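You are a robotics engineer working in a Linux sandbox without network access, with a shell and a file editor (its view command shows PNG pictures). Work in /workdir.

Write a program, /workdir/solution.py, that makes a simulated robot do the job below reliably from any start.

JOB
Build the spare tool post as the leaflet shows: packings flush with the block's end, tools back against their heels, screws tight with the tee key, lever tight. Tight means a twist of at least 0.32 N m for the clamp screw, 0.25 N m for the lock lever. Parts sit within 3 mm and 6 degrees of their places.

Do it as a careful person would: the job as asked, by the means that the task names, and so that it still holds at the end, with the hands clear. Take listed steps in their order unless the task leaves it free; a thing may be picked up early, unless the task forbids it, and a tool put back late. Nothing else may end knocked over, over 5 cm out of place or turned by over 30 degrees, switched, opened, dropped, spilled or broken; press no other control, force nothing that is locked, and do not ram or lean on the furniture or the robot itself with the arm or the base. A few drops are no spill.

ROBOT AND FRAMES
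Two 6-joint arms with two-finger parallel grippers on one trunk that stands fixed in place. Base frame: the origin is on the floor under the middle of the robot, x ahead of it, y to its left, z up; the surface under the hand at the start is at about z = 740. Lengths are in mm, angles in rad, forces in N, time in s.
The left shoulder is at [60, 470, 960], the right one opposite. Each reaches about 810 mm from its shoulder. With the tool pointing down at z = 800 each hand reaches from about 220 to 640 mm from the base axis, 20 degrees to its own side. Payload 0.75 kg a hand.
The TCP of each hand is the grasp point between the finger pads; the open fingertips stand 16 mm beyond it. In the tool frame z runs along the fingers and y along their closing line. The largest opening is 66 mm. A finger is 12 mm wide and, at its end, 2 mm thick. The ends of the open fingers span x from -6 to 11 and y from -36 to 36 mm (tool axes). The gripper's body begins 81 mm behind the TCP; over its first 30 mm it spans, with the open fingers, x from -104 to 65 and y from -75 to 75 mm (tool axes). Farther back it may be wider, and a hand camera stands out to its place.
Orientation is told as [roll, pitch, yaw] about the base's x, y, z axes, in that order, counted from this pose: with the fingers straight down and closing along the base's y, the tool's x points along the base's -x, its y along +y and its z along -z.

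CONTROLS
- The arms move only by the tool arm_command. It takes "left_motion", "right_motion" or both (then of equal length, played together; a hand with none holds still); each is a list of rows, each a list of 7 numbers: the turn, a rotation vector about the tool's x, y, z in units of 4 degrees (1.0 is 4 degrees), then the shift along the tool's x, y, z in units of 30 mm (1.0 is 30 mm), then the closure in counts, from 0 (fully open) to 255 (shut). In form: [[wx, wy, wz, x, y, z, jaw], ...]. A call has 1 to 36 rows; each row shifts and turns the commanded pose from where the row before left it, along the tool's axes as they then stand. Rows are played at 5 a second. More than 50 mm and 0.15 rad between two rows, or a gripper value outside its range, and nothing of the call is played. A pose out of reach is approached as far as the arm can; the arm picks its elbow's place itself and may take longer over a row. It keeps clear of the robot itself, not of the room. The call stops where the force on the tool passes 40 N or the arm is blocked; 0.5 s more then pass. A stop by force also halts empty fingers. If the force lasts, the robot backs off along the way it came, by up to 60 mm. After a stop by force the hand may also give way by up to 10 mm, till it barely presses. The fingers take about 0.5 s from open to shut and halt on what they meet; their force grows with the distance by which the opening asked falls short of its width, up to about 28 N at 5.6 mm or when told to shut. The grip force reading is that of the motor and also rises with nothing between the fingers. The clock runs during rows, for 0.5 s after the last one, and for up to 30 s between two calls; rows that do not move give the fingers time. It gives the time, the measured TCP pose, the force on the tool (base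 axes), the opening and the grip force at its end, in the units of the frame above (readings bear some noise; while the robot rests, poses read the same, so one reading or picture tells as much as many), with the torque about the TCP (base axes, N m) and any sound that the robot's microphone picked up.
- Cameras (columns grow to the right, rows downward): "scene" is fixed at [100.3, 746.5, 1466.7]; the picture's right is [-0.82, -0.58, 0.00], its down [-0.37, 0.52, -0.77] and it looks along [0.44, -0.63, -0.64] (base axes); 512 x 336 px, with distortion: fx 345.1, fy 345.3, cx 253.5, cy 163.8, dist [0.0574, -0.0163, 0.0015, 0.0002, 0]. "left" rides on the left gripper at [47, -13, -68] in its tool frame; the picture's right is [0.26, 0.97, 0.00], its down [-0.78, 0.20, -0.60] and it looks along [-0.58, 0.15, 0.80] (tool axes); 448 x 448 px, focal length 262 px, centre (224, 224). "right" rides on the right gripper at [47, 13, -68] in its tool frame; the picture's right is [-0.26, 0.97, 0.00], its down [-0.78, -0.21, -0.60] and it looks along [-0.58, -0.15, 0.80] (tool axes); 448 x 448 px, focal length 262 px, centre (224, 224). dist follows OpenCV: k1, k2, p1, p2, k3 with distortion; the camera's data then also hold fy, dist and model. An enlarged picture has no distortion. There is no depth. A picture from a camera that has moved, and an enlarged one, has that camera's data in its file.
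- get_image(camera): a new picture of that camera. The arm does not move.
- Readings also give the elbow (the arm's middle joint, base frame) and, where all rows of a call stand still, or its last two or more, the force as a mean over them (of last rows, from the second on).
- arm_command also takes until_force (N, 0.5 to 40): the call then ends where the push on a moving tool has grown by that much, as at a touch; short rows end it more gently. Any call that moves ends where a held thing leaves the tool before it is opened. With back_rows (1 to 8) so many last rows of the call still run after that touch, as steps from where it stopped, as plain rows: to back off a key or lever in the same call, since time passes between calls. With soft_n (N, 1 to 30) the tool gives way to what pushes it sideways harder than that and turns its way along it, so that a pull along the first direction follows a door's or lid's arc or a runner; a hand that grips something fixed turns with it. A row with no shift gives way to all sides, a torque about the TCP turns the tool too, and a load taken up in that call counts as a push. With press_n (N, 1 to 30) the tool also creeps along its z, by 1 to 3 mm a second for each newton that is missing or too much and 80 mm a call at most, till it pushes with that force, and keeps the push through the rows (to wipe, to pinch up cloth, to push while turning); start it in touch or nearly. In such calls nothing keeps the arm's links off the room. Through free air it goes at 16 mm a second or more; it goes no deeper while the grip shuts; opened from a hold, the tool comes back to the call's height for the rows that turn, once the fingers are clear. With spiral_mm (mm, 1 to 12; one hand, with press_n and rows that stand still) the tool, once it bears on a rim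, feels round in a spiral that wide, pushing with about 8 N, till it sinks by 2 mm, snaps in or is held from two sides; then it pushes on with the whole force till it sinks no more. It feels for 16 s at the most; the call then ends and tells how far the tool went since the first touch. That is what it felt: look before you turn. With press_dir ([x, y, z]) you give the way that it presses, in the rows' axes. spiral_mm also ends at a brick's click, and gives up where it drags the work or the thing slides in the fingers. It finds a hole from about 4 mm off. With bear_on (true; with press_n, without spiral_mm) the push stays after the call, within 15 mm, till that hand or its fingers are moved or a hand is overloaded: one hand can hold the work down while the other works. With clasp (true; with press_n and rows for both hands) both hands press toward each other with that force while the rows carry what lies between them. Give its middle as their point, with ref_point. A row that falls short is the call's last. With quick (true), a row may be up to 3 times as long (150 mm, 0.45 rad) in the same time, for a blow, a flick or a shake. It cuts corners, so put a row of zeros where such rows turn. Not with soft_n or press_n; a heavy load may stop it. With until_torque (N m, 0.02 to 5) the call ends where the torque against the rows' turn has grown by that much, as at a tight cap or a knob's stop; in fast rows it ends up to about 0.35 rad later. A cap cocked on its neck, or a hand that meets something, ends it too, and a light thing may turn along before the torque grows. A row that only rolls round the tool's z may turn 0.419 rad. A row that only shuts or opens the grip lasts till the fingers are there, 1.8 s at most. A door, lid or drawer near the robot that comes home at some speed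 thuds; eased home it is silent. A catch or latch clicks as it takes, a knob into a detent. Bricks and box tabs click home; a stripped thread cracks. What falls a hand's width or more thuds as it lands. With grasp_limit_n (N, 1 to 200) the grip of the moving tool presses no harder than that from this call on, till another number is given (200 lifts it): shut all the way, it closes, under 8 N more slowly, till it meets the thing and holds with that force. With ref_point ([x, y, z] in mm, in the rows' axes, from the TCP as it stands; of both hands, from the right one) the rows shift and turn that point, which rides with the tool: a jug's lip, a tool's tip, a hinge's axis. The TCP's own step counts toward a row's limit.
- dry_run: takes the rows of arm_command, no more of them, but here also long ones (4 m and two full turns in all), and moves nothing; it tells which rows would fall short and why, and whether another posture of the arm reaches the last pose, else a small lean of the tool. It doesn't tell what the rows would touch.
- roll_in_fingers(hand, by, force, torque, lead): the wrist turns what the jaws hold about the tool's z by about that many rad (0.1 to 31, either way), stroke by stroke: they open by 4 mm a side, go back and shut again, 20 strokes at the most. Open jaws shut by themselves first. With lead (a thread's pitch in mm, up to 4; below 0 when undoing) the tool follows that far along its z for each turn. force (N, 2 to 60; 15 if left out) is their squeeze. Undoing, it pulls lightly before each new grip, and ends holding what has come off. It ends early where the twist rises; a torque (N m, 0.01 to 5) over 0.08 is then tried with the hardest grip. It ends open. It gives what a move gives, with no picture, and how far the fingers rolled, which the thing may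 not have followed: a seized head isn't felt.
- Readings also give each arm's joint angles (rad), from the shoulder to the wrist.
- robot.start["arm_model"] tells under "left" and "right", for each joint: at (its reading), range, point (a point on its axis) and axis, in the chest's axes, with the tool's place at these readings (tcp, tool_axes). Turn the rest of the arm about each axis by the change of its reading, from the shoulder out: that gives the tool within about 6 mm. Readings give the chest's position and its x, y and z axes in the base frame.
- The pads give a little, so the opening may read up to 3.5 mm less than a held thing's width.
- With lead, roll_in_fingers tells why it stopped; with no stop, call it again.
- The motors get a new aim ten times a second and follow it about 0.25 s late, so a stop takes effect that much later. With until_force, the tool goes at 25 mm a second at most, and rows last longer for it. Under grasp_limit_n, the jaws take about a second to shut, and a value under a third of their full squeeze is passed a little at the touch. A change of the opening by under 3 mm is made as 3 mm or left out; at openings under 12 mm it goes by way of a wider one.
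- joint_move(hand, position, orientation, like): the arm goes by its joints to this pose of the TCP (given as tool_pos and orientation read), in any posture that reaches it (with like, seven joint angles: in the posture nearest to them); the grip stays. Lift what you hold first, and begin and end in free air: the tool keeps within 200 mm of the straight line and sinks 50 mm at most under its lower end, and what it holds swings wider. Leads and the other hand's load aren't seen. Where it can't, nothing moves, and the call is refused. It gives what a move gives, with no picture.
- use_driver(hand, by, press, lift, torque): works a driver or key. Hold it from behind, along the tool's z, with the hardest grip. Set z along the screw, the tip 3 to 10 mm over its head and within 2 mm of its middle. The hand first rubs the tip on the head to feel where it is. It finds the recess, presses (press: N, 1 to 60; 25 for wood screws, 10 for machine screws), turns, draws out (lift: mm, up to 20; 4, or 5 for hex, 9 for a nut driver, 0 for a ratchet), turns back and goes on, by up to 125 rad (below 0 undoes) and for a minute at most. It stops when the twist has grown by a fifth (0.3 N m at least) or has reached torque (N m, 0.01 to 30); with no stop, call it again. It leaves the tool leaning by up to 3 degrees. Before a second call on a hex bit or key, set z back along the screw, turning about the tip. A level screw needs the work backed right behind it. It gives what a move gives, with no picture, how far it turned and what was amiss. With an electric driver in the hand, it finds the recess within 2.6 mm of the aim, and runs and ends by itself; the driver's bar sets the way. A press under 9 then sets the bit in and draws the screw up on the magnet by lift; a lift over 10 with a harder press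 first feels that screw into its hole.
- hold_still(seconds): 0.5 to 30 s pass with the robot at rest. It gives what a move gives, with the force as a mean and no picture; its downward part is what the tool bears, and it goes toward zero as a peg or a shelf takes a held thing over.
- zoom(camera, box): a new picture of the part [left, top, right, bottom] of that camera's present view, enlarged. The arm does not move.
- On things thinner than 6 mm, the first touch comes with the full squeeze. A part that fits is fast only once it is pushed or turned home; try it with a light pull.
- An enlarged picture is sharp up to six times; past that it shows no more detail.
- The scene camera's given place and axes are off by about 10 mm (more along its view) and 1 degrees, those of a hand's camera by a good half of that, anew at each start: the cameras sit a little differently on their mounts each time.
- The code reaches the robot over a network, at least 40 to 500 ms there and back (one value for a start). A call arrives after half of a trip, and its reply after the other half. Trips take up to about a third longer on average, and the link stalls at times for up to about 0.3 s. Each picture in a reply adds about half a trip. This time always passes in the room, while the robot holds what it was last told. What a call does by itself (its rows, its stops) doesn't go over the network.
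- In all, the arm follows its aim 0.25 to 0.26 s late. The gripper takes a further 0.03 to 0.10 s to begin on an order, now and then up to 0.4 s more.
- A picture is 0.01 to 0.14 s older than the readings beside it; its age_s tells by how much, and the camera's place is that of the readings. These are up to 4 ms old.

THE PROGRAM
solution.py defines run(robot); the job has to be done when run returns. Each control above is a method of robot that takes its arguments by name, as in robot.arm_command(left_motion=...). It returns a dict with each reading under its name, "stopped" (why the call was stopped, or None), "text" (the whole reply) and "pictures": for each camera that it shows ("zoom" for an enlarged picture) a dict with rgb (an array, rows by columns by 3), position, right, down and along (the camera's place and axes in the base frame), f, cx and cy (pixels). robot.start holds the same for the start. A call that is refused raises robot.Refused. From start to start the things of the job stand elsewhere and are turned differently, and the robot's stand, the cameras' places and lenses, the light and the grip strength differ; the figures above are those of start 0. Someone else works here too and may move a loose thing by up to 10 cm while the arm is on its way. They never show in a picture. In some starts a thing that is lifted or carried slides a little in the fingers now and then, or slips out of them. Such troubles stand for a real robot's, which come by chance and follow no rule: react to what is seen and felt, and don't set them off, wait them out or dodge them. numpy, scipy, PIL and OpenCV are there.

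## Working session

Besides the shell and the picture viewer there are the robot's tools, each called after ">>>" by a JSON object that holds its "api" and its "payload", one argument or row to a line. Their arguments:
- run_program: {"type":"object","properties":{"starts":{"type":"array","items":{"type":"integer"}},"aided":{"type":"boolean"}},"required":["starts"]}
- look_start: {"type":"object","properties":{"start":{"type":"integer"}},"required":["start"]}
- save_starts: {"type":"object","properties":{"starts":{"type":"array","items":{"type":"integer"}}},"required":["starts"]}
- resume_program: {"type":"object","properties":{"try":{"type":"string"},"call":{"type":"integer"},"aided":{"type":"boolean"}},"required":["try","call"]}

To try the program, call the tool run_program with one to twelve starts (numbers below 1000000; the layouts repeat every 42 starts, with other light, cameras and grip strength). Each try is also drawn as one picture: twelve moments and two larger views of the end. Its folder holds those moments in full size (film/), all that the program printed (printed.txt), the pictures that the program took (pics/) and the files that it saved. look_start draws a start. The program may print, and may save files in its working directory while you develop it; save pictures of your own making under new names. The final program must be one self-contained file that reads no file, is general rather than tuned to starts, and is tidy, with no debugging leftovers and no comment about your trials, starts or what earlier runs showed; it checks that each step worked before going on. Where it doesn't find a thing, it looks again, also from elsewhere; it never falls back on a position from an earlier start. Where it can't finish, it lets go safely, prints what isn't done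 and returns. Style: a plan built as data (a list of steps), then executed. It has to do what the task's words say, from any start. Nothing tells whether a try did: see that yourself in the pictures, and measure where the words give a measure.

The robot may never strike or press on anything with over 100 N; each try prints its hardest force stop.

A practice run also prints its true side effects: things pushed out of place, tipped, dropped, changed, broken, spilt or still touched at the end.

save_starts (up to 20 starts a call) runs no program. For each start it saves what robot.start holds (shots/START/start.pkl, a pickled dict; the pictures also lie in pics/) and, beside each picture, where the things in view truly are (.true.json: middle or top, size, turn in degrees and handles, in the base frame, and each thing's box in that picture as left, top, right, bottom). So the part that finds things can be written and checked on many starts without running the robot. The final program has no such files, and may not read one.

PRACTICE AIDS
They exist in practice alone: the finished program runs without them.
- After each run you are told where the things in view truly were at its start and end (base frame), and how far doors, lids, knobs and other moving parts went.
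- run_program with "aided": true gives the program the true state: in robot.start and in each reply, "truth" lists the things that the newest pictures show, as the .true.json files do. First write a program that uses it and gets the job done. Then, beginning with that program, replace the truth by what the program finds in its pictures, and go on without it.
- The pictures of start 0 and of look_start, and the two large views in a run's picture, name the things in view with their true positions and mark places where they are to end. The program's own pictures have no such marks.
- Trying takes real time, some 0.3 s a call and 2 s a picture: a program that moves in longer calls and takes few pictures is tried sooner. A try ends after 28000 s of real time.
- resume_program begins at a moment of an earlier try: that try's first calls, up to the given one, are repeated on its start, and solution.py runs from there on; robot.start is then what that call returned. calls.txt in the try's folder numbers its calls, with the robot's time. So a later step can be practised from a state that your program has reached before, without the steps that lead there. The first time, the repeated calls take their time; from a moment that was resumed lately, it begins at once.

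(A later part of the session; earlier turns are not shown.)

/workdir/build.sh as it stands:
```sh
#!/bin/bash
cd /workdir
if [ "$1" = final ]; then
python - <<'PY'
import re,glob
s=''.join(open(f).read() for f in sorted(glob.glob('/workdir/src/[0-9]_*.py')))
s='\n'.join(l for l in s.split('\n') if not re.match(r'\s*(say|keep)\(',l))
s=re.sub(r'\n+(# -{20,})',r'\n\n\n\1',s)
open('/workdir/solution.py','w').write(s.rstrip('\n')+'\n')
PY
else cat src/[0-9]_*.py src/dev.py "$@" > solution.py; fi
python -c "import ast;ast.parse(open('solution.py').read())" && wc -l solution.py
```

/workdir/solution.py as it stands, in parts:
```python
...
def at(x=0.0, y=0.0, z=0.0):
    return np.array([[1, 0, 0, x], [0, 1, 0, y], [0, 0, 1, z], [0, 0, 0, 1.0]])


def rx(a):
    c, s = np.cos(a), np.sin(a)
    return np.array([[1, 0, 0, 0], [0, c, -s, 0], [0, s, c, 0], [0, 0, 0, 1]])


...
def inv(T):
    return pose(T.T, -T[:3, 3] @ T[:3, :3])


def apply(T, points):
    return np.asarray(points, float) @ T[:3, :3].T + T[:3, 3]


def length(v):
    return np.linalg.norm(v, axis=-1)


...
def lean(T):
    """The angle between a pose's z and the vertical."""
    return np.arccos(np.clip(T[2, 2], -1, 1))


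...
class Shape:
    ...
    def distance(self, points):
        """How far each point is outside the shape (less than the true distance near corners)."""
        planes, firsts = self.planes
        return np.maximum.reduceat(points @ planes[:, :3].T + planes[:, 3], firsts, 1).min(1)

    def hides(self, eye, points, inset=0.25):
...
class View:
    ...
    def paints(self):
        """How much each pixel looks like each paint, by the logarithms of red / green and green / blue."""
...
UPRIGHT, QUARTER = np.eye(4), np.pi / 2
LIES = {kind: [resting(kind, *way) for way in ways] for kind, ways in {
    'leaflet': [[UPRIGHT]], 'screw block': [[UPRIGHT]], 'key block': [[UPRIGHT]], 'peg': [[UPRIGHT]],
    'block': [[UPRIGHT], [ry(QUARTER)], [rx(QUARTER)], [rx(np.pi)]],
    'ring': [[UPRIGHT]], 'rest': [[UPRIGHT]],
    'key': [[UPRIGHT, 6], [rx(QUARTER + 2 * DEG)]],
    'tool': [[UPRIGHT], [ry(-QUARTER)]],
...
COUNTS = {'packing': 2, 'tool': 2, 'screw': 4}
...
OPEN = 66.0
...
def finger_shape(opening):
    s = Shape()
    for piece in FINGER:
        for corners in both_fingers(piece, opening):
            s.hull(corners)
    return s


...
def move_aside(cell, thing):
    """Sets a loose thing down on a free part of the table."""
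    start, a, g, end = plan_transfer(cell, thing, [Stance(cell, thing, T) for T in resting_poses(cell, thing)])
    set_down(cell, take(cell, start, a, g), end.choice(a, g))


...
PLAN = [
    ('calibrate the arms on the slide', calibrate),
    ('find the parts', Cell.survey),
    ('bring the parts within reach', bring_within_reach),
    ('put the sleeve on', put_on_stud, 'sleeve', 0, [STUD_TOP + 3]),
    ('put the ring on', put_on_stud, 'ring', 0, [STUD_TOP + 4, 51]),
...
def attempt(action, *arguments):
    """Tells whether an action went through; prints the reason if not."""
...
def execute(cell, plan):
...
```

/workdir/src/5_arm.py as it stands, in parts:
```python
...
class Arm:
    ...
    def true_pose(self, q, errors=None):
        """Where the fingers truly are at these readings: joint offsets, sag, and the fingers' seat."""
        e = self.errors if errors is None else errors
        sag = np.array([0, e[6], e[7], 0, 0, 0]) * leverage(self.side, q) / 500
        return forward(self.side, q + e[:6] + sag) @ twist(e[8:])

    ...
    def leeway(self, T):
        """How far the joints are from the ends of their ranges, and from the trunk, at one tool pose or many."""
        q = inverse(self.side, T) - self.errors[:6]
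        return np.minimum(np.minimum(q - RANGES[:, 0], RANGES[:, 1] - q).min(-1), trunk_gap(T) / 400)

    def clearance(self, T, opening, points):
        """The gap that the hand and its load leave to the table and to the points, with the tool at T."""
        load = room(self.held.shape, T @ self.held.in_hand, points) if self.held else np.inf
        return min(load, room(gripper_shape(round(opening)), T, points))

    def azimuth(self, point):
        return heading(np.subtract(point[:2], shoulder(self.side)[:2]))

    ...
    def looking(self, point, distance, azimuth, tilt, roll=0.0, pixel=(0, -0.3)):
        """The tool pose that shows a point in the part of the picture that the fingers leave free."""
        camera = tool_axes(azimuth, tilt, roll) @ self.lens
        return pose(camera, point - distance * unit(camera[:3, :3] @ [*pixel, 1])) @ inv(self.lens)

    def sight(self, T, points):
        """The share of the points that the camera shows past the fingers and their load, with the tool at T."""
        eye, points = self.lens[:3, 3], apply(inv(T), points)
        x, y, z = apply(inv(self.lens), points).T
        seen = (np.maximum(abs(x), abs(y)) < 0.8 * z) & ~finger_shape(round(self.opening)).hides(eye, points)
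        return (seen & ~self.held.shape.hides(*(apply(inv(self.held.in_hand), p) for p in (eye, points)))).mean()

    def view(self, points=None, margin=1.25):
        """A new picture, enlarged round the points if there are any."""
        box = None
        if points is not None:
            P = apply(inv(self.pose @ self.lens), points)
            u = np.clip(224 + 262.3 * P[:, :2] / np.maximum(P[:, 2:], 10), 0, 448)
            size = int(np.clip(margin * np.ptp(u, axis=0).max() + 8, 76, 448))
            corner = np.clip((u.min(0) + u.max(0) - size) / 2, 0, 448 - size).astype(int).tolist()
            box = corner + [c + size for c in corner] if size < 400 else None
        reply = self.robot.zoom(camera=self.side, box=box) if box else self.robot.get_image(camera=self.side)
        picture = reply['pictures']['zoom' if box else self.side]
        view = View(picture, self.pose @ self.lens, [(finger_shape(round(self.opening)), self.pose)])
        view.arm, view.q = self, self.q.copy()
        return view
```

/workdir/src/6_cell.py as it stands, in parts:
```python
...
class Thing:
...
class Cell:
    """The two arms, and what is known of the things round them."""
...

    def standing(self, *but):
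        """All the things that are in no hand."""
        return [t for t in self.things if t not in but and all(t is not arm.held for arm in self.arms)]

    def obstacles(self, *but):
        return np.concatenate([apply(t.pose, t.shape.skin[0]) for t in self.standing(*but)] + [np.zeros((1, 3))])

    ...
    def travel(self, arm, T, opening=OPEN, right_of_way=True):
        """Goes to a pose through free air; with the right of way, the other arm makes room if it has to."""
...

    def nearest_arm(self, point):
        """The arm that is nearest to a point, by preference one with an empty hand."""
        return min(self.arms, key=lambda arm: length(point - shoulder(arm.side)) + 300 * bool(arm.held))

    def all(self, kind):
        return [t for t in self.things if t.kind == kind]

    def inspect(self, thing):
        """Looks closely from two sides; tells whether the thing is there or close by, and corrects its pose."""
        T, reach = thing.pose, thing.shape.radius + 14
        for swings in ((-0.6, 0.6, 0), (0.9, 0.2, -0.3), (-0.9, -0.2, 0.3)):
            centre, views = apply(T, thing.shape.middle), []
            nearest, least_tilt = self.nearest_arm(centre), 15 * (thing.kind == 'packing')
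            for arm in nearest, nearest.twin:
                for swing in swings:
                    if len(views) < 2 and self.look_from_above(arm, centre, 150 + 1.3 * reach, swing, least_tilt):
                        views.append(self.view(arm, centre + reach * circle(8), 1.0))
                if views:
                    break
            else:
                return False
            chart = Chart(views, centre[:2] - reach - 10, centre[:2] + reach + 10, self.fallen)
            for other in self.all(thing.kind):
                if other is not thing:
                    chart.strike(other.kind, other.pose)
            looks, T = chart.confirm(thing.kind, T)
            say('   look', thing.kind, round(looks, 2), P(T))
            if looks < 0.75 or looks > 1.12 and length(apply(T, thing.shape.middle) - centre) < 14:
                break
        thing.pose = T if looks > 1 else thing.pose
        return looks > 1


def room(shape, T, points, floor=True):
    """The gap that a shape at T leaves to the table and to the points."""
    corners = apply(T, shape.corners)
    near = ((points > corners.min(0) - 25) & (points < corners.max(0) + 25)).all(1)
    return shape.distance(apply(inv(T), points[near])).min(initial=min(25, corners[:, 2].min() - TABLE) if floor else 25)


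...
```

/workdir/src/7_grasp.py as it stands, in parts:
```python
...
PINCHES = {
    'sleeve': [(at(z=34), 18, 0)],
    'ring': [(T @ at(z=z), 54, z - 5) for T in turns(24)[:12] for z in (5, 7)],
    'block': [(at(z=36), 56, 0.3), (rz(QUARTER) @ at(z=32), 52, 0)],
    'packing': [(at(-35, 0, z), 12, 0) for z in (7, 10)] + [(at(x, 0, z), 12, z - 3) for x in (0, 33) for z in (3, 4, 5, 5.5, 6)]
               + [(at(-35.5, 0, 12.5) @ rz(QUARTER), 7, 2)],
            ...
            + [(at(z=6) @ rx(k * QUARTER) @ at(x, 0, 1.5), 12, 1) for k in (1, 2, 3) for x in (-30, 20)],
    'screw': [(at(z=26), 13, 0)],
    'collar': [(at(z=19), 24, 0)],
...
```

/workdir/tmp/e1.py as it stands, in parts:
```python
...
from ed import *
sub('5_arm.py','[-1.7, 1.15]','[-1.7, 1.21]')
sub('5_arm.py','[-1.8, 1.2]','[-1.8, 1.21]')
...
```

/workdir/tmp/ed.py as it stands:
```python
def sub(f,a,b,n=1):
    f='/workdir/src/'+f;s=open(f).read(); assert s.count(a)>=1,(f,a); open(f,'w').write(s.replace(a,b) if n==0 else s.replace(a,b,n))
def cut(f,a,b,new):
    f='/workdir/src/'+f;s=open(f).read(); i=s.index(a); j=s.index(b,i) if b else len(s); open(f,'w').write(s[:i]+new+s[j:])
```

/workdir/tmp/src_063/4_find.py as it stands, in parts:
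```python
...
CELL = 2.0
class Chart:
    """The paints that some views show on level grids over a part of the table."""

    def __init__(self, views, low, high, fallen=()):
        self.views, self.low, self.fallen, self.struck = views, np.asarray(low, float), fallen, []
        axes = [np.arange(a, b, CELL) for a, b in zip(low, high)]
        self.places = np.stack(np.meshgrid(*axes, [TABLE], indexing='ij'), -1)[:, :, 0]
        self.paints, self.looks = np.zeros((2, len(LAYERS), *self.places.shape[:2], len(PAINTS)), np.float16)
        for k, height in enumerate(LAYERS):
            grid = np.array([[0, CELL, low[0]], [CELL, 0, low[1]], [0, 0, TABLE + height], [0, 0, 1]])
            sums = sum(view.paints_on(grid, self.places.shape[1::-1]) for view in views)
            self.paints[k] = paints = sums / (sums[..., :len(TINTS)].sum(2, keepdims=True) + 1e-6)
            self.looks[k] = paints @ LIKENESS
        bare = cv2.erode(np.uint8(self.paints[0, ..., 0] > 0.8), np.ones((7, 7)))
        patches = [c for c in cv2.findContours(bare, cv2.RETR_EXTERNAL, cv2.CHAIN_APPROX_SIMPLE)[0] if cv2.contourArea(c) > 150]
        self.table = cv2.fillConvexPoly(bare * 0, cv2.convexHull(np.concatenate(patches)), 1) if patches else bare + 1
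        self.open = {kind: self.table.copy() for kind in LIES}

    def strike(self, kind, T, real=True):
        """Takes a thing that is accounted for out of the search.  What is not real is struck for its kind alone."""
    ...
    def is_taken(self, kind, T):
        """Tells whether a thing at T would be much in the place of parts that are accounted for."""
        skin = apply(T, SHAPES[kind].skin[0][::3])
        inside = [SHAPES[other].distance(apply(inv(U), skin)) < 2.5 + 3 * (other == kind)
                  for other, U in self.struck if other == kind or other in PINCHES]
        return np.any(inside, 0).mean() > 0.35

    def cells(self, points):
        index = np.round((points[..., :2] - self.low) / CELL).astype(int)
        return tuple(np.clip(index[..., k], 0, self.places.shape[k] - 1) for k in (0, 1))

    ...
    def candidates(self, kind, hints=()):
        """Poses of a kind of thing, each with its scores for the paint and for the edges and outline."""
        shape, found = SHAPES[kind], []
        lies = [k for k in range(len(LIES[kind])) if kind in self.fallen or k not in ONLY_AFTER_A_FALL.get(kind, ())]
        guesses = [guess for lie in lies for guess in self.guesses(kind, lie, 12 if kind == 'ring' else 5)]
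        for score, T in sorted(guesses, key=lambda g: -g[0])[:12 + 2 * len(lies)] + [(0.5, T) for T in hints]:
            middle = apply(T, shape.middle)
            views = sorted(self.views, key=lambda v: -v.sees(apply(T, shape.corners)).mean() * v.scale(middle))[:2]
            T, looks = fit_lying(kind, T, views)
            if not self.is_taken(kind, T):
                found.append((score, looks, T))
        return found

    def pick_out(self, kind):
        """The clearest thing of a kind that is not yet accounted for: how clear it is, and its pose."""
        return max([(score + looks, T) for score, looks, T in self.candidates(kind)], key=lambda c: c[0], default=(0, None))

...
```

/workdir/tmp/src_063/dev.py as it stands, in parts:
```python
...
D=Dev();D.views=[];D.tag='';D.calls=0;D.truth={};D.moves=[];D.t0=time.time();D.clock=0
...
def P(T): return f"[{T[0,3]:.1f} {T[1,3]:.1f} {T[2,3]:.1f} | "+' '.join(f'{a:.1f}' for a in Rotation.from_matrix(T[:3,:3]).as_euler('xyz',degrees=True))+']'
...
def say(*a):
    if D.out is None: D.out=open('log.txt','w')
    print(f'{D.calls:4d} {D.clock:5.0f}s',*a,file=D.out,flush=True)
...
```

View /workdir/tmp/m1.png

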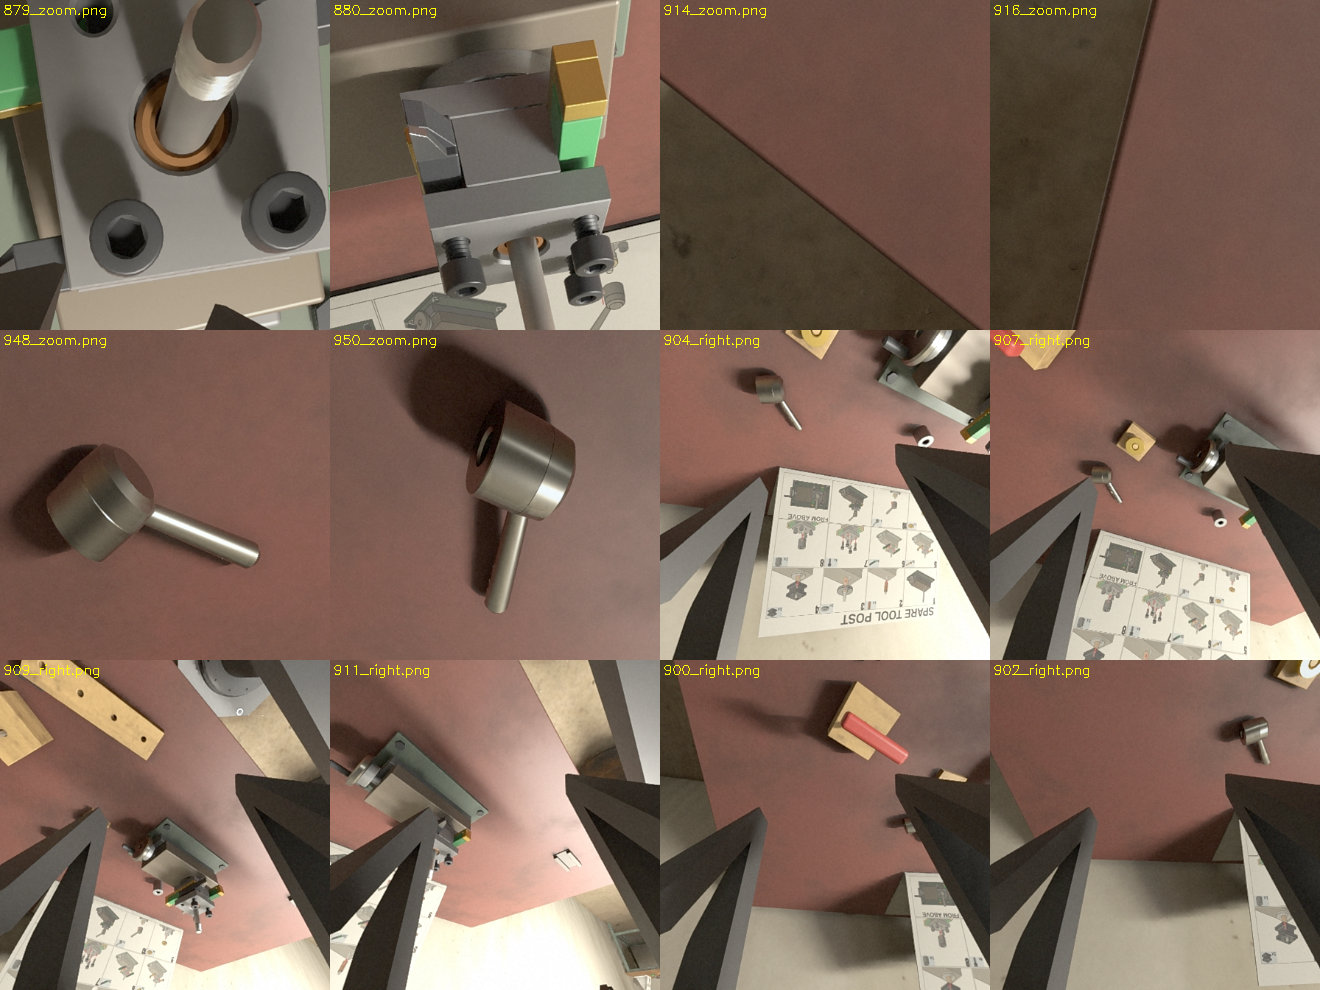

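View /workdir/tmp/m.png

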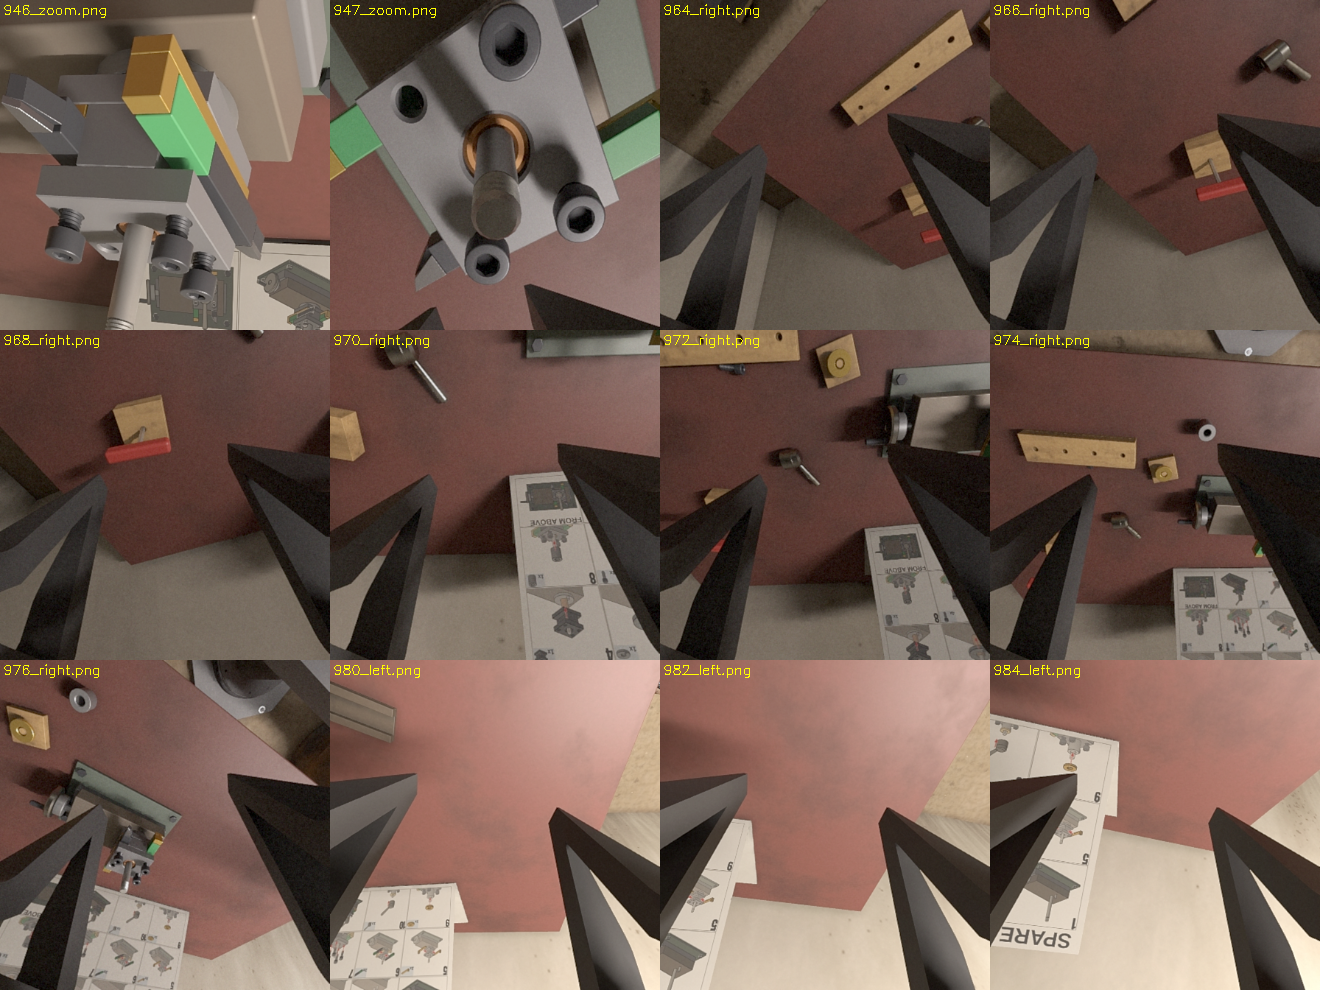

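```bash
cd /workdir; cp -r src src_v1; sed -n 30,155p src/1_math.py; sed -n 1,118p src/2_vision.py; grep -n "margins\|\.sight(" src/*.py | cut -c1-170
```

```text
class Unreachable(Trouble):
    """No hand can get at a thing."""


class Missing(Trouble):
    """A thing is not seen where it should be."""


class Slip(Trouble):
    """The fingers lost what they held."""


# ---------------------------------------------------------------- rigid motions

def at(x=0.0, y=0.0, z=0.0):
    return np.array([[1, 0, 0, x], [0, 1, 0, y], [0, 0, 1, z], [0, 0, 0, 1.0]])


def rx(a):
    c, s = np.cos(a), np.sin(a)
    return np.array([[1, 0, 0, 0], [0, c, -s, 0], [0, s, c, 0], [0, 0, 0, 1]])


def ry(a):
    c, s = np.cos(a), np.sin(a)
    return np.array([[c, 0, s, 0], [0, 1, 0, 0], [-s, 0, c, 0], [0, 0, 0, 1]])


def rz(a):
    c, s = np.cos(a), np.sin(a)
    return np.array([[c, -s, 0, 0], [s, c, 0, 0], [0, 0, 1, 0], [0, 0, 0, 1]])


def pose(axes, place=(0, 0, 0)):
    T = at(*place)
    T[:3, :3] = axes[:3, :3]
    return T


def twist(step):
    """The pose given by a rotation vector followed by a shift."""
    return pose(cv2.Rodrigues(np.array(step[:3], float))[0], step[3:])


def inv(T):
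    return pose(T.T, -T[:3, 3] @ T[:3, :3])


def apply(T, points):
    return np.asarray(points, float) @ T[:3, :3].T + T[:3, 3]


def length(v):
    return np.linalg.norm(v, axis=-1)


def unit(v):
    return v / (length(v)[..., None] + 1e-12)


def wrap(a, period=2 * np.pi):
    return (a + period / 2) % period - period / 2


def heading(v):
    return np.arctan2(v[1], v[0])


def lean(T):
    """The angle between a pose's z and the vertical."""
    return np.arccos(np.clip(T[2, 2], -1, 1))


def gap(A, B):
    """The rotation vector and the shift, in base axes, that take pose B to pose A."""
    R = A[:3, :3] @ B[:3, :3].T
    v, c = np.array([R[2, 1] - R[1, 2], R[0, 2] - R[2, 0], R[1, 0] - R[0, 1]]) / 2, (R.trace() - 1) / 2
    v = unit(v) * np.arctan2(length(v), c) if c > -0.99 else Rotation.from_matrix(R).as_rotvec()
    return np.concatenate([v, A[:3, 3] - B[:3, 3]])


def nudge(T, step):
    """Turns a pose about its own origin and shifts it, both in base axes."""
    return pose(twist(step) @ T, T[:3, 3] + step[3:])


def levelled(T):
    """A pose that leans a little, turned about its own origin so that its z is vertical."""
    return nudge(T, np.r_[np.cross(T[:3, 2] * np.sign(T[2, 2]), Z), 0, 0, 0])


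def about(point, T):
    """The turn T, made about a point."""
    return at(*point) @ T @ at(*-np.asarray(point, float))


def turns(n):
    return [rz(2 * np.pi * k / n) for k in range(n)]


def swept(T, angles):
    """The motions that turn clockwise about a pose's z by these angles."""
    return [T @ rz(-angle) @ inv(T) for angle in angles]


def along(z, place=(0, 0, 0)):
    """A pose whose z points along the given direction."""
    z = unit(np.asarray(z, float))
    x = unit(np.cross(Y if abs(z[1]) < 0.9 else X, z))
    return pose(np.stack([x, np.cross(z, x), z], 1), place)


def between(A, B, step=15.0, turn=0.1):
    """Poses on the straight way from A (left out) to B."""
    d = gap(B, A)
    n = int(max(length(d[3:]) / step, length(d[:3]) / turn)) + 1
    return [nudge(A, d * k / n) for k in range(1, n + 1)]


def belief(degrees, mm, axes=np.eye(4)):
    """The information matrix of a pose known to within these spreads along the given axes."""
    spread = np.concatenate([DEG * np.ones(3) * degrees, np.ones(3) * mm])
    R = np.kron(np.eye(2), axes[:3, :3])
    return R @ np.diag(spread ** -2.0) @ R.T


# ---------------------------------------------------------------- models and how they are fitted to pictures

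class Shape:
    """A union of convex solids, with the edges that a camera sees on them."""

    def __init__(self):
        self.solids, self.lines, self.rims, self.rods, self.sampled = [], [], [], [], {}

    def hull(self, corners, paint='steel'):
        self.solids.append((ConvexHull(corners), paint))
        return self

    def line(self, *corners):
        self.lines += [np.array(pair, float) for pair in zip(corners, corners[1:])]
        return self

    def rim(self, centre, radius, normal=Z):
        self.rims.append((along(normal, centre), radius))
        return self

    def box(self, low, high, paint='steel', edges='xyz'):
        corners = np.array(list(itertools.product(*zip(low, high))), float)
        for a, b in itertools.combinations(corners, 2):
            if (a != b).sum() == 1 and 'xyz'[(a != b).argmax()] in edges:
                self.line(a, b)
        return self.hull(corners, paint)

    def prism(self, plan, bottom, top):
        low, high = (np.array([(x, y, z) for x, y in plan]) for z in (bottom, top))
        for corners in ([*low, low[0]], [*high, high[0]], *zip(low, high)):
            self.line(*corners)
        return self.hull(np.concatenate([low, high]))

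    def rounded_box(self, low, high, radius, paint):
        inner = Shape().box(np.add(low, radius), np.subtract(high, radius))
        self.rods += [(along(b - a, a), length(b - a), radius) for a, b in inner.lines]
        bulges = radius * unit(np.array(list(itertools.product((-1, -0.4, 0, 0.4, 1), repeat=3))))
        return self.hull((inner.corners[:, None] + bulges).reshape(-1, 3), paint)

    def rod(self, start, end, radius, paint='steel', rims=(0, 1)):
        T, height = along(np.subtract(end, start), start), length(np.subtract(end, start))
        self.rods.append((T, height, radius))
        self.rims += [(T @ at(z=k * height), radius) for k in rims]
        return self.hull(np.concatenate([apply(T @ at(z=z), radius * circle(16)) for z in (0, height)]), paint)

    def planes(self):
        faces = [np.unique(hull.equations.round(6), axis=0) for hull, _ in self.solids]
        return np.concatenate(faces), np.cumsum([0] + [len(f) for f in faces[:-1]])

    def corners(self):
        return np.concatenate([hull.points[hull.vertices] for hull, _ in self.solids])

    def middle(self):
        return (self.corners.min(0) + self.corners.max(0)) / 2

    def radius(self):
        return length(self.corners - self.middle).max()

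    def skin(self):
        """Points all over the surface, and the paint of each."""
        points, paints = [], []
        for hull, paint in self.solids:
            found, step = [], np.clip(np.cbrt(hull.volume) / 10, 1.5, 5 if self.radius < 200 else 10)
            for triangle in hull.points[hull.simplices]:
                n = int(2 * length(triangle - triangle[[1, 2, 0]]).max() / step) + 1
                i, j = np.triu_indices(n + 1)
                found.append(np.stack([i, j - i, n - j], 1) @ triangle / n)
            found = np.concatenate(found)
            points.append(found[np.unique(np.floor(found / step + 0.01), axis=0, return_index=True)[1]])
            paints += [paint] * len(points[-1])
        return np.concatenate(points), np.array(paints)

    def distance(self, points):
        """How far each point is outside the shape (less than the true distance near corners)."""
        planes, firsts = self.planes
        return np.maximum.reduceat(points @ planes[:, :3].T + planes[:, 3], firsts, 1).min(1)

    def hides(self, eye, points, inset=0.25):
        planes, firsts = self.planes
        near = points @ planes[:, :3].T + planes[:, 3] + inset
        fall = near - (planes[:, :3] @ eye + planes[:, 3] + inset)
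        cut = near / np.where(abs(fall) < 1e-9, 1e-9, fall)
        enter = np.maximum.reduceat(np.where(fall > -1e-9, cut, 0), firsts, 1)
        leave = np.minimum.reduceat(np.where(fall > -1e-9, 1, cut), firsts, 1)
        return (np.maximum(enter, 0) < np.minimum(leave, 1)).any(1)

    def edges(self, eye, step):
        """Points on the edges that the shape itself leaves in sight, and the edges' directions."""
        step = 1.4 ** round(np.log(step) / np.log(1.4))
        if step not in self.sampled:
            pieces = [sample_line(a, b, step) for a, b in self.lines]
            for T, radius in self.rims:
                ring = circle(max(8, int(2 * np.pi * radius / step)))
                pieces.append((apply(T, radius * ring), np.cross(Z, ring) @ T[:3, :3].T))
            self.sampled[step] = [tuple(np.concatenate(part) for part in zip(*pieces))]
        pieces = list(self.sampled[step])
        for T, height, radius in self.rods:
            e = apply(inv(T), eye)
            for side in (-1, 1):
                foot = T @ rz(heading(e) + side * np.arccos(min(1, radius / length(e[:2]))))
                pieces.append(sample_line(*apply(foot, [[radius, 0, 0], [radius, 0, height]]), step))
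        points, directions = (np.concatenate(part) for part in zip(*pieces))
        seen = ~self.hides(eye, points) if self.solids else np.ones(len(points), bool)
        return points[seen], directions[seen]


def circle(n):
    a = np.arange(n) * 2 * np.pi / n
    return np.stack([np.cos(a), np.sin(a), 0 * a], 1)


def sample_line(a, b, step):
src/6_cell.py:30:        self.slide, self.table, self.margins, self.key_yaw = None, None, None, None
src/6_cell.py:231:        margins = CELL * cv2.distanceTransform(np.pad(chart.table, 1), cv2.DIST_L2, 3)[1:-1, 1:-1]
src/6_cell.py:232:        self.table, self.margins = chart.places[margins > 30][::40], margins[margins > 30][::40]
src/7_grasp.py:141:    cramped = 5 * np.maximum(60 - free, 0) + 5 * np.maximum(90 - cell.margins, 0) + 2000 * (free < 12)
src/9_turn.py:290:    worth = [(arm.sight(T, rim) - length(shift[:3, 3]) / 500, T) for shift in shifts
src/dev.py:49:    if getattr(c,'margins',None) is None and getattr(c,'table',None) is not None:
src/dev.py:50:        h=ConvexHull(c.table[:,:2]).equations;c.margins=30-(c.table[:,:2]@h[:,:2].T+h[:,2]).max(1)
```

```bash
cd /workdir; python - <<'PY'
import sys; sys.path.insert(0,'tmp')
from ed import *
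sub('4_find.py','''    """The paints that some views show on level grids over a part of the table."""

    def __init__(self, views, low, high, fallen=()):''','''    """The paints that some views show on level grids over a part of the table.  Things are sought in the region."""

    def __init__(self, views, low, high, fallen, region=None):''')
sub('4_find.py','''        bare = cv2.erode(np.uint8(self.paints[0, ..., 0] > 0.8), np.ones((7, 7)))
        patches = [c for c in cv2.findContours(bare, cv2.RETR_EXTERNAL, cv2.CHAIN_APPROX_SIMPLE)[0] if cv2.contourArea(c) > 150]
        self.table = cv2.fillConvexPoly(bare * 0, cv2.convexHull(np.concatenate(patches)), 1) if patches else bare + 1
        self.open = {kind: self.table.copy() for kind in LIES}
''','''        self.region = np.uint8(region(self.places)) if region else self.table_top()
        self.open = {kind: self.region.copy() for kind in LIES}

    def table_top(self):
        """The cells that lie well inside the table's edge."""
        bare = cv2.erode(np.uint8(self.paints[0, ..., 0] > 0.8), np.ones((7, 7)))
        patches = [c for c in cv2.findContours(bare, cv2.RETR_EXTERNAL, cv2.CHAIN_APPROX_SIMPLE)[0] if cv2.contourArea(c) > 150]
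        return cv2.erode(cv2.fillConvexPoly(bare * 0, cv2.convexHull(np.concatenate(patches)), 1), np.ones((7, 7)))
''')
sub('4_find.py',"            if not self.is_taken(kind, T):","            if self.region[self.cells(apply(T, shape.middle))] and not self.is_taken(kind, T):")

sub('6_cell.py',"self.slide, self.table, self.margins, self.key_yaw","self.slide, self.table, self.edge, self.key_yaw")
sub('6_cell.py','''    def standing(self, *but):''','''    def margin(self, points):
        """How far points lie inside the edge of the table."""
        return -(points[..., :2] @ self.edge[:, :2].T + self.edge[:, 2]).max(-1)

    def standing(self, *but):''')
cut('6_cell.py',"        margins = CELL * cv2.distanceTransform","    def nearest_arm",'''        places = chart.places[chart.region > 0]
        self.edge = ConvexHull(places[:, :2]).equations
        self.table = places[::40][self.margin(places[::40]) > 24]
        self.things = [t for t in self.things if t.mounted or t not in self.standing()]
        self.gather(chart, LIES)
        if self.missing(PINCHES):
            self.search_corners(views, places[::7] + 4 * Z)

    def missing(self, kinds):
        return [kind for kind in kinds if len(self.all(kind)) < COUNTS.get(kind, 1)]

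    def gather(self, chart, kinds):
        """Adds the missing things of these kinds that a chart shows; a doubtful one is looked at closely."""
        for kind in kinds:
            for _ in range(COUNTS.get(kind, 1) + 3):
                if not self.missing([kind]) or (found := chart.pick_out(kind))[0] < 0.95:
                    break
                say('   found', kind, round(found[0], 2), P(found[1]))
                thing = Thing(kind, found[1])
                real = found[0] > 1.5 or kind == 'leaflet' or self.inspect(thing)
                chart.strike(kind, thing.pose if real else found[1], real)
                if real:
                    self.things.append(thing)

    def search_corners(self, views, spots):
        """Pictures the table close beside the things, first where the views show least, until no part is missing."""
        standing, points = self.standing(), self.obstacles()
        gaps = np.min([t.shape.distance(apply(inv(t.pose), spots)) for t in standing], 0)
        spots, placed = spots[(gaps > 3) & (gaps < 14)], [(t.shape, t.pose) for t in standing]
        shown, options = sum(view.arm.sight(view.arm.true_pose(view.q), spots, placed) for view in views), []
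        aims = spots[np.unique(np.round(spots / 90), axis=0, return_index=True)[1]]
        for aim, swing, tilt in itertools.product(aims, (-1.2, 0, 1.2), (-0.45, 0, 0.45)):
            arm = self.nearest_arm(aim)
            T = arm.looking(aim, 230, arm.azimuth(aim) + swing, tilt, pixel=(0, -0.42))
            if arm.leeway(T) > 0.05 and arm.clearance(T, OPEN, points) > 20:
                options.append((arm, T, arm.sight(T, spots, placed) & (length(spots - aim) < 130)))
        for _ in range(12):
            arm, T, seen = max(options, key=lambda option: (0.3 ** shown[option[2]]).sum())
            self.travel(arm, T)
            shown, near = shown + 3 * seen, KDTree(spots[seen, :2])
            say('   corner', arm.side, P(T), seen.sum(), self.missing(PINCHES))
            chart = Chart([self.view(arm)], near.mins - 60, near.maxes + 60, self.fallen,
                          lambda places: near.query(places[..., :2])[0] < 9)
            for thing in self.standing():
                chart.strike(thing.kind, thing.pose)
            self.gather(chart, PINCHES)
            if not self.missing(PINCHES):
                return

''')
sub('6_cell.py',"            chart = Chart(views, centre[:2] - reach - 10, centre[:2] + reach + 10, self.fallen)",
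"            chart = Chart(views, centre[:2] - reach - 10, centre[:2] + reach + 10, self.fallen, lambda p: self.margin(p) > 0)")
sub('7_grasp.py',"np.maximum(90 - cell.margins, 0)","np.maximum(84 - cell.margin(cell.table), 0)")
sub('7_grasp.py',"    'screw': [(at(z=26), 13, 0)],","    'screw': [(at(z=26), 13, 0), (at(1.5, 0, 15) @ rx(QUARTER), 30, 6)],")
cut('5_arm.py',"    def sight(self, T, points):","    def view(self, points=None",'''    def sight(self, T, points, placed=()):
        """Which points the camera shows with the tool at T, past the fingers, their load and the (shape, pose) pairs."""
        camera, load = T @ self.lens, [(self.held.shape, T @ self.held.in_hand)] if self.held else []
        x, y, z = apply(inv(camera), points).T
        seen = np.maximum(abs(x), abs(y)) < 0.8 * z
        for shape, U in [(finger_shape(round(self.opening)), T), *load, *placed]:
            seen[seen] = ~shape.hides(apply(inv(U), camera[:3, 3]), apply(inv(U), points[seen]))
        return seen

''')
sub('9_turn.py',"worth = [(arm.sight(T, rim) - ","worth = [(arm.sight(T, rim).mean() - ")
sub('dev.py',"""    if getattr(c,'margins',None) is None and getattr(c,'table',None) is not None:
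        h=ConvexHull(c.table[:,:2]).equations;c.margins=30-(c.table[:,:2]@h[:,:2].T+h[:,2]).max(1)""","""    if getattr(c,'edge',None) is None and getattr(c,'table',None) is not None:
        c.edge=ConvexHull(c.table[:,:2]).equations-[0,0,24]""")
PY
sed -n 222,245p src/6_cell.py; cat tmp/ed.py
cat > exp/crowd.py <<'PY'
def experiment(robot):
    D.cap=900
    c=Cell(robot)
    execute(c, PLAN[:3])
    say('MISSING',c.missing(LIES)); print('missing',c.missing(LIES))
    for t in c.things: say('  thing',t.kind,P(t.pose),round(float(room(t.shape,t.pose,c.obstacles(t),False)),1))
    s=min([t for t in c.all('screw') if lean(t.pose)>1],key=lambda t:room(t.shape,t.pose,c.obstacles(t),False))
    for k in range(3):
        if attempt(lambda: (c.inspect(s), move_aside(c,s), c.inspect(s))): break
        attempt(recover,c,False)
PY
./build.sh exp/crowd.py; python tmp/undef.py solution.py | grep -v ^unused
```

```text
                self.travel(arm, T)
                return True
        return False

    def survey(self, shift=(0, 0), swing=0.0):
        """Pictures the whole table and finds all the loose things anew."""
        stud, views = self.slide.pose[:3, 3], []
        for arm in self.arms:
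            for x, y in np.add(SURVEY_SPOTS, shift):
                if self.look_from_above(arm, stud + [x, -y * SIDES[arm.side], -SLIDE_HEIGHT], 310, swing):
                    views.append(self.view(arm))
            self.travel(arm, self.home(arm))
        chart = Chart(views, stud[:2] + [-260, -620], stud[:2] + [450, 620], self.fallen)
        places = chart.places[chart.region > 0]
        self.edge = ConvexHull(places[:, :2]).equations
        self.table = places[::40][self.margin(places[::40]) > 24]
        self.things = [t for t in self.things if t.mounted or t not in self.standing()]
        self.gather(chart, LIES)
        if self.missing(PINCHES):
            self.search_corners(views, places[::7] + 4 * Z)

    def missing(self, kinds):
        return [kind for kind in kinds if len(self.all(kind)) < COUNTS.get(kind, 1)]

def sub(f,a,b,n=1):
    f='/workdir/src/'+f;s=open(f).read(); assert s.count(a)>=1,(f,a); open(f,'w').write(s.replace(a,b) if n==0 else s.replace(a,b,n))
def cut(f,a,b,new):
    f='/workdir/src/'+f;s=open(f).read(); i=s.index(a); j=s.index(b,i) if b else len(s); open(f,'w').write(s[:i]+new+s[j:])
2825 solution.py
never used: {'sys', 'os', 'seen', 'put_in_screw', 'shots', 'resume', 'tighten', 'run'}
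```

```bash
cd /workdir; python - <<'PY'
import sys; sys.path.insert(0,'tmp')
from ed import *
sub('6_cell.py',"self.search_corners(views, places[::7] + 4 * Z)","self.search_corners(views, chart.places[::3, ::3][chart.region[::3, ::3] > 0] + 4 * Z)")
PY
./build.sh exp/crowd.py
```

```text
2825 solution.py
```

>>> {"api": "run_program", "payload": {
  "starts": [33,38,75,80],
  "aided": true
}}

```text
start 33: the program ran to its end; ended at 597 s after 258 calls; force stops 0; side effects: none; picture: runs/072_start33/film.png
truly, at the start (base frame, mm): bronze pivot sleeve middle [640.0, 247.0, 764.0], turned 139.0 degrees; seating ring middle [673.0, 476.0, 744.0], turned 101.0 degrees; slotted tool block middle [422.0, 332.0, 761.0], turned -69.0 degrees; heeled packing middle [299.0, 430.0, 748.0], turned 10.0 degrees; green lathe tool middle [426.0, 485.0, 746.0], turned -171.0 degrees; heeled packing middle [335.0, 337.0, 748.0], turned 176.0 degrees; green lathe tool middle [576.0, 407.0, 746.0], turned 152.0 degrees; tall post collar middle [561.0, 122.0, 754.0], turned 17.0 degrees; brass thrust washer middle [501.0, -94.0, 762.0], turned -100.0 degrees; clamp screw middle [384.0, -45.0, 745.0], turned 103.0 degrees; clamp screw middle [341.0, -60.0, 745.0], turned 116.0 degrees; clamp screw middle [327.0, -206.0, 761.0], turned -83.0 degrees; clamp screw middle [359.0, -261.0, 745.0], turned 144.0 degrees; lock lever middle [598.0, -101.0, 751.0], turned 27.0 degrees; red tee key middle [427.0, -256.0, 799.0], turned -112.0 degrees; screw block middle [324.0, -184.0, 751.0], turned -83.0 degrees
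truly, at the end (base frame, mm): bronze pivot sleeve middle [640.0, 247.0, 764.0], turned 139.0 degrees; seating ring middle [673.0, 476.0, 744.0], turned 101.0 degrees; slotted tool block middle [422.0, 332.0, 761.0], turned -69.0 degrees; heeled packing middle [299.0, 430.0, 748.0], turned 10.0 degrees; green lathe tool middle [426.0, 485.0, 746.0], turned -171.0 degrees; heeled packing middle [335.0, 337.0, 748.0], turned 176.0 degrees; green lathe tool middle [576.0, 407.0, 746.0], turned 152.0 degrees; tall post collar middle [561.0, 122.0, 754.0], turned 17.0 degrees; brass thrust washer middle [501.0, -94.0, 762.0], turned -100.0 degrees; clamp screw middle [384.0, -45.0, 745.0], turned 103.0 degrees; clamp screw middle [412.0, -373.0, 745.0], turned 61.0 degrees; clamp screw middle [359.0, -261.0, 745.0], turned 144.0 degrees; lock lever middle [598.0, -101.0, 751.0], turned 27.0 degrees; red tee key middle [427.0, -256.0, 799.0], turned -112.0 degrees; key block middle [427.0, -256.0, 757.0], turned -112.0 degrees; packing rest middle [350.0, 460.0, 747.0], turned -90.0 degrees
0 s: calibrate the arms on the slide
98 s: find the parts
541 s: bring the parts within reach
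The tool post is built.
missing ['screw']

start 38: the program ran to its end; ended at 512 s after 173 calls; force stops 0; side effects: none; picture: runs/072_start38/film.png
truly, at the start (base frame, mm): bronze pivot sleeve middle [533.0, -236.0, 764.0], turned -152.0 degrees; seating ring middle [542.0, 128.0, 744.0], turned -4.0 degrees; slotted tool block middle [290.0, -100.0, 761.0], turned -104.0 degrees; heeled packing middle [304.0, 269.0, 748.0], turned -161.0 degrees; green lathe tool middle [576.0, 269.0, 746.0], turned 168.0 degrees; heeled packing middle [264.0, 47.0, 746.0], turned 149.0 degrees; green lathe tool middle [443.0, 220.0, 746.0], turned 130.0 degrees; tall post collar middle [314.0, -314.0, 754.0], turned -168.0 degrees; brass thrust washer middle [387.0, -369.0, 762.0], turned -74.0 degrees; clamp screw middle [292.0, -430.0, 745.0], turned 156.0 degrees; clamp screw middle [385.0, -504.0, 745.0], turned -131.0 degrees; clamp screw middle [298.0, -519.0, 745.0], turned -138.0 degrees; clamp screw middle [260.0, -492.0, 745.0], turned 81.0 degrees; lock lever middle [534.0, -434.0, 751.0], turned 13.0 degrees; packing rest middle [304.0, 25.0, 747.0], turned -112.0 degrees; screw block middle [357.0, -502.0, 751.0], turned -91.0 degrees
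truly, at the end (base frame, mm): bronze pivot sleeve middle [533.0, -236.0, 764.0], turned -152.0 degrees; seating ring middle [542.0, 128.0, 744.0], turned -4.0 degrees; slotted tool block middle [290.0, -100.0, 761.0], turned -104.0 degrees; heeled packing middle [304.0, 269.0, 748.0], turned -161.0 degrees; green lathe tool middle [576.0, 269.0, 746.0], turned 168.0 degrees; heeled packing middle [264.0, 47.0, 746.0], turned 149.0 degrees; green lathe tool middle [443.0, 220.0, 746.0], turned 130.0 degrees; tall post collar middle [314.0, -314.0, 754.0], turned -168.0 degrees; brass thrust washer middle [387.0, -369.0, 762.0], turned -74.0 degrees; clamp screw middle [292.0, -430.0, 745.0], turned 156.0 degrees; clamp screw middle [385.0, -504.0, 745.0], turned -131.0 degrees; clamp screw middle [298.0, -519.0, 745.0], turned -138.0 degrees; clamp screw middle [260.0, -492.0, 745.0], turned 81.0 degrees; lock lever middle [534.0, -434.0, 751.0], turned 13.0 degrees; screw block middle [357.0, -502.0, 751.0], turned -91.0 degrees; washer peg middle [387.0, -369.0, 752.0], turned -74.0 degrees
0 s: calibrate the arms on the slide
106 s: find the parts
325 s: bring the parts within reach
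The tool post is built.
missing []
    there is no way to take the screw to its place
    there is no way to take the screw to its place
    there is no way to take the screw to its place

start 75: the program ran to its end; ended at 298 s after 126 calls; force stops 0; side effects: none; picture: runs/072_start75/film.png
truly, at the start (base frame, mm): bronze pivot sleeve middle [640.0, 247.0, 764.0], turned 139.0 degrees; seating ring middle [673.0, 476.0, 744.0], turned 101.0 degrees; slotted tool block middle [422.0, 332.0, 761.0], turned -69.0 degrees; heeled packing middle [299.0, 430.0, 748.0], turned 10.0 degrees; green lathe tool middle [426.0, 485.0, 746.0], turned -171.0 degrees; heeled packing middle [335.0, 337.0, 748.0], turned 176.0 degrees; green lathe tool middle [576.0, 407.0, 746.0], turned 152.0 degrees; tall post collar middle [561.0, 122.0, 754.0], turned 17.0 degrees; brass thrust washer middle [501.0, -94.0, 762.0], turned -100.0 degrees; clamp screw middle [384.0, -45.0, 745.0], turned 103.0 degrees; clamp screw middle [341.0, -60.0, 745.0], turned 116.0 degrees; clamp screw middle [327.0, -206.0, 761.0], turned -83.0 degrees; clamp screw middle [359.0, -261.0, 745.0], turned 144.0 degrees; lock lever middle [598.0, -101.0, 751.0], turned 27.0 degrees; red tee key middle [428.0, -256.0, 799.0], turned -112.0 degrees; screw block middle [324.0, -184.0, 751.0], turned -83.0 degrees
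truly, at the end (base frame, mm): bronze pivot sleeve middle [640.0, 247.0, 764.0], turned 139.0 degrees; seating ring middle [673.0, 476.0, 744.0], turned 101.0 degrees; slotted tool block middle [422.0, 332.0, 761.0], turned -69.0 degrees; heeled packing middle [299.0, 430.0, 748.0], turned 10.0 degrees; green lathe tool middle [426.0, 485.0, 746.0], turned -171.0 degrees; heeled packing middle [335.0, 337.0, 748.0], turned 176.0 degrees; green lathe tool middle [576.0, 407.0, 746.0], turned 152.0 degrees; tall post collar middle [561.0, 122.0, 754.0], turned 17.0 degrees; brass thrust washer middle [501.0, -94.0, 762.0], turned -100.0 degrees; clamp screw middle [384.0, -45.0, 745.0], turned 103.0 degrees; clamp screw middle [341.0, -60.0, 745.0], turned 116.0 degrees; clamp screw middle [326.0, -204.0, 761.0], turned -83.0 degrees; clamp screw middle [399.0, -367.0, 745.0], turned 152.0 degrees; lock lever middle [598.0, -101.0, 751.0], turned 27.0 degrees; red tee key middle [428.0, -256.0, 799.0], turned -112.0 degrees; key block middle [427.0, -256.0, 757.0], turned -112.0 degrees
0 s: calibrate the arms on the slide
96 s: find the parts
220 s: bring the parts within reach
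The tool post is built.
missing []

start 80: the program ran to its end; ended at 346 s after 134 calls; force stops 0; side effects: none; picture: runs/072_start80/film.png
truly, at the start (base frame, mm): bronze pivot sleeve middle [533.0, -236.0, 764.0], turned -152.0 degrees; seating ring middle [542.0, 128.0, 744.0], turned -4.0 degrees; slotted tool block middle [290.0, -100.0, 761.0], turned -104.0 degrees; heeled packing middle [304.0, 269.0, 748.0], turned -161.0 degrees; green lathe tool middle [576.0, 269.0, 746.0], turned 168.0 degrees; heeled packing middle [264.0, 47.0, 746.0], turned 149.0 degrees; green lathe tool middle [443.0, 220.0, 746.0], turned 130.0 degrees; tall post collar middle [314.0, -314.0, 754.0], turned -168.0 degrees; brass thrust washer middle [387.0, -369.0, 762.0], turned -74.0 degrees; clamp screw middle [292.0, -430.0, 745.0], turned 156.0 degrees; clamp screw middle [385.0, -504.0, 745.0], turned -131.0 degrees; clamp screw middle [298.0, -519.0, 745.0], turned -138.0 degrees; clamp screw middle [260.0, -492.0, 745.0], turned 81.0 degrees; lock lever middle [534.0, -434.0, 751.0], turned 13.0 degrees; packing rest middle [304.0, 25.0, 747.0], turned -112.0 degrees; washer peg middle [387.0, -369.0, 752.0], turned -74.0 degrees
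truly, at the end (base frame, mm): bronze pivot sleeve middle [533.0, -236.0, 764.0], turned -152.0 degrees; slotted tool block middle [290.0, -100.0, 761.0], turned -104.0 degrees; green lathe tool middle [576.0, 269.0, 746.0], turned 168.0 degrees; heeled packing middle [264.0, 47.0, 746.0], turned 149.0 degrees; tall post collar middle [314.0, -314.0, 754.0], turned -168.0 degrees; brass thrust washer middle [387.0, -369.0, 762.0], turned -74.0 degrees; clamp screw middle [292.0, -430.0, 745.0], turned 156.0 degrees; clamp screw middle [385.0, -504.0, 745.0], turned -131.0 degrees; clamp screw middle [298.0, -519.0, 745.0], turned -138.0 degrees; clamp screw middle [260.0, -492.0, 745.0], turned 81.0 degrees; lock lever middle [534.0, -434.0, 751.0], turned 13.0 degrees; washer peg middle [387.0, -369.0, 752.0], turned -74.0 degrees; screw block middle [357.0, -502.0, 751.0], turned -91.0 degrees; red tee key middle [605.0, -582.0, 799.0], turned -102.0 degrees; key block middle [605.0, -582.0, 757.0], turned -102.0 degrees
0 s: calibrate the arms on the slide
89 s: find the parts
187 s: bring the parts within reach
The tool post is built.
missing []
    there is no way to take the screw to its place
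    there is no way to take the screw to its place
    there is no way to take the screw to its place
```

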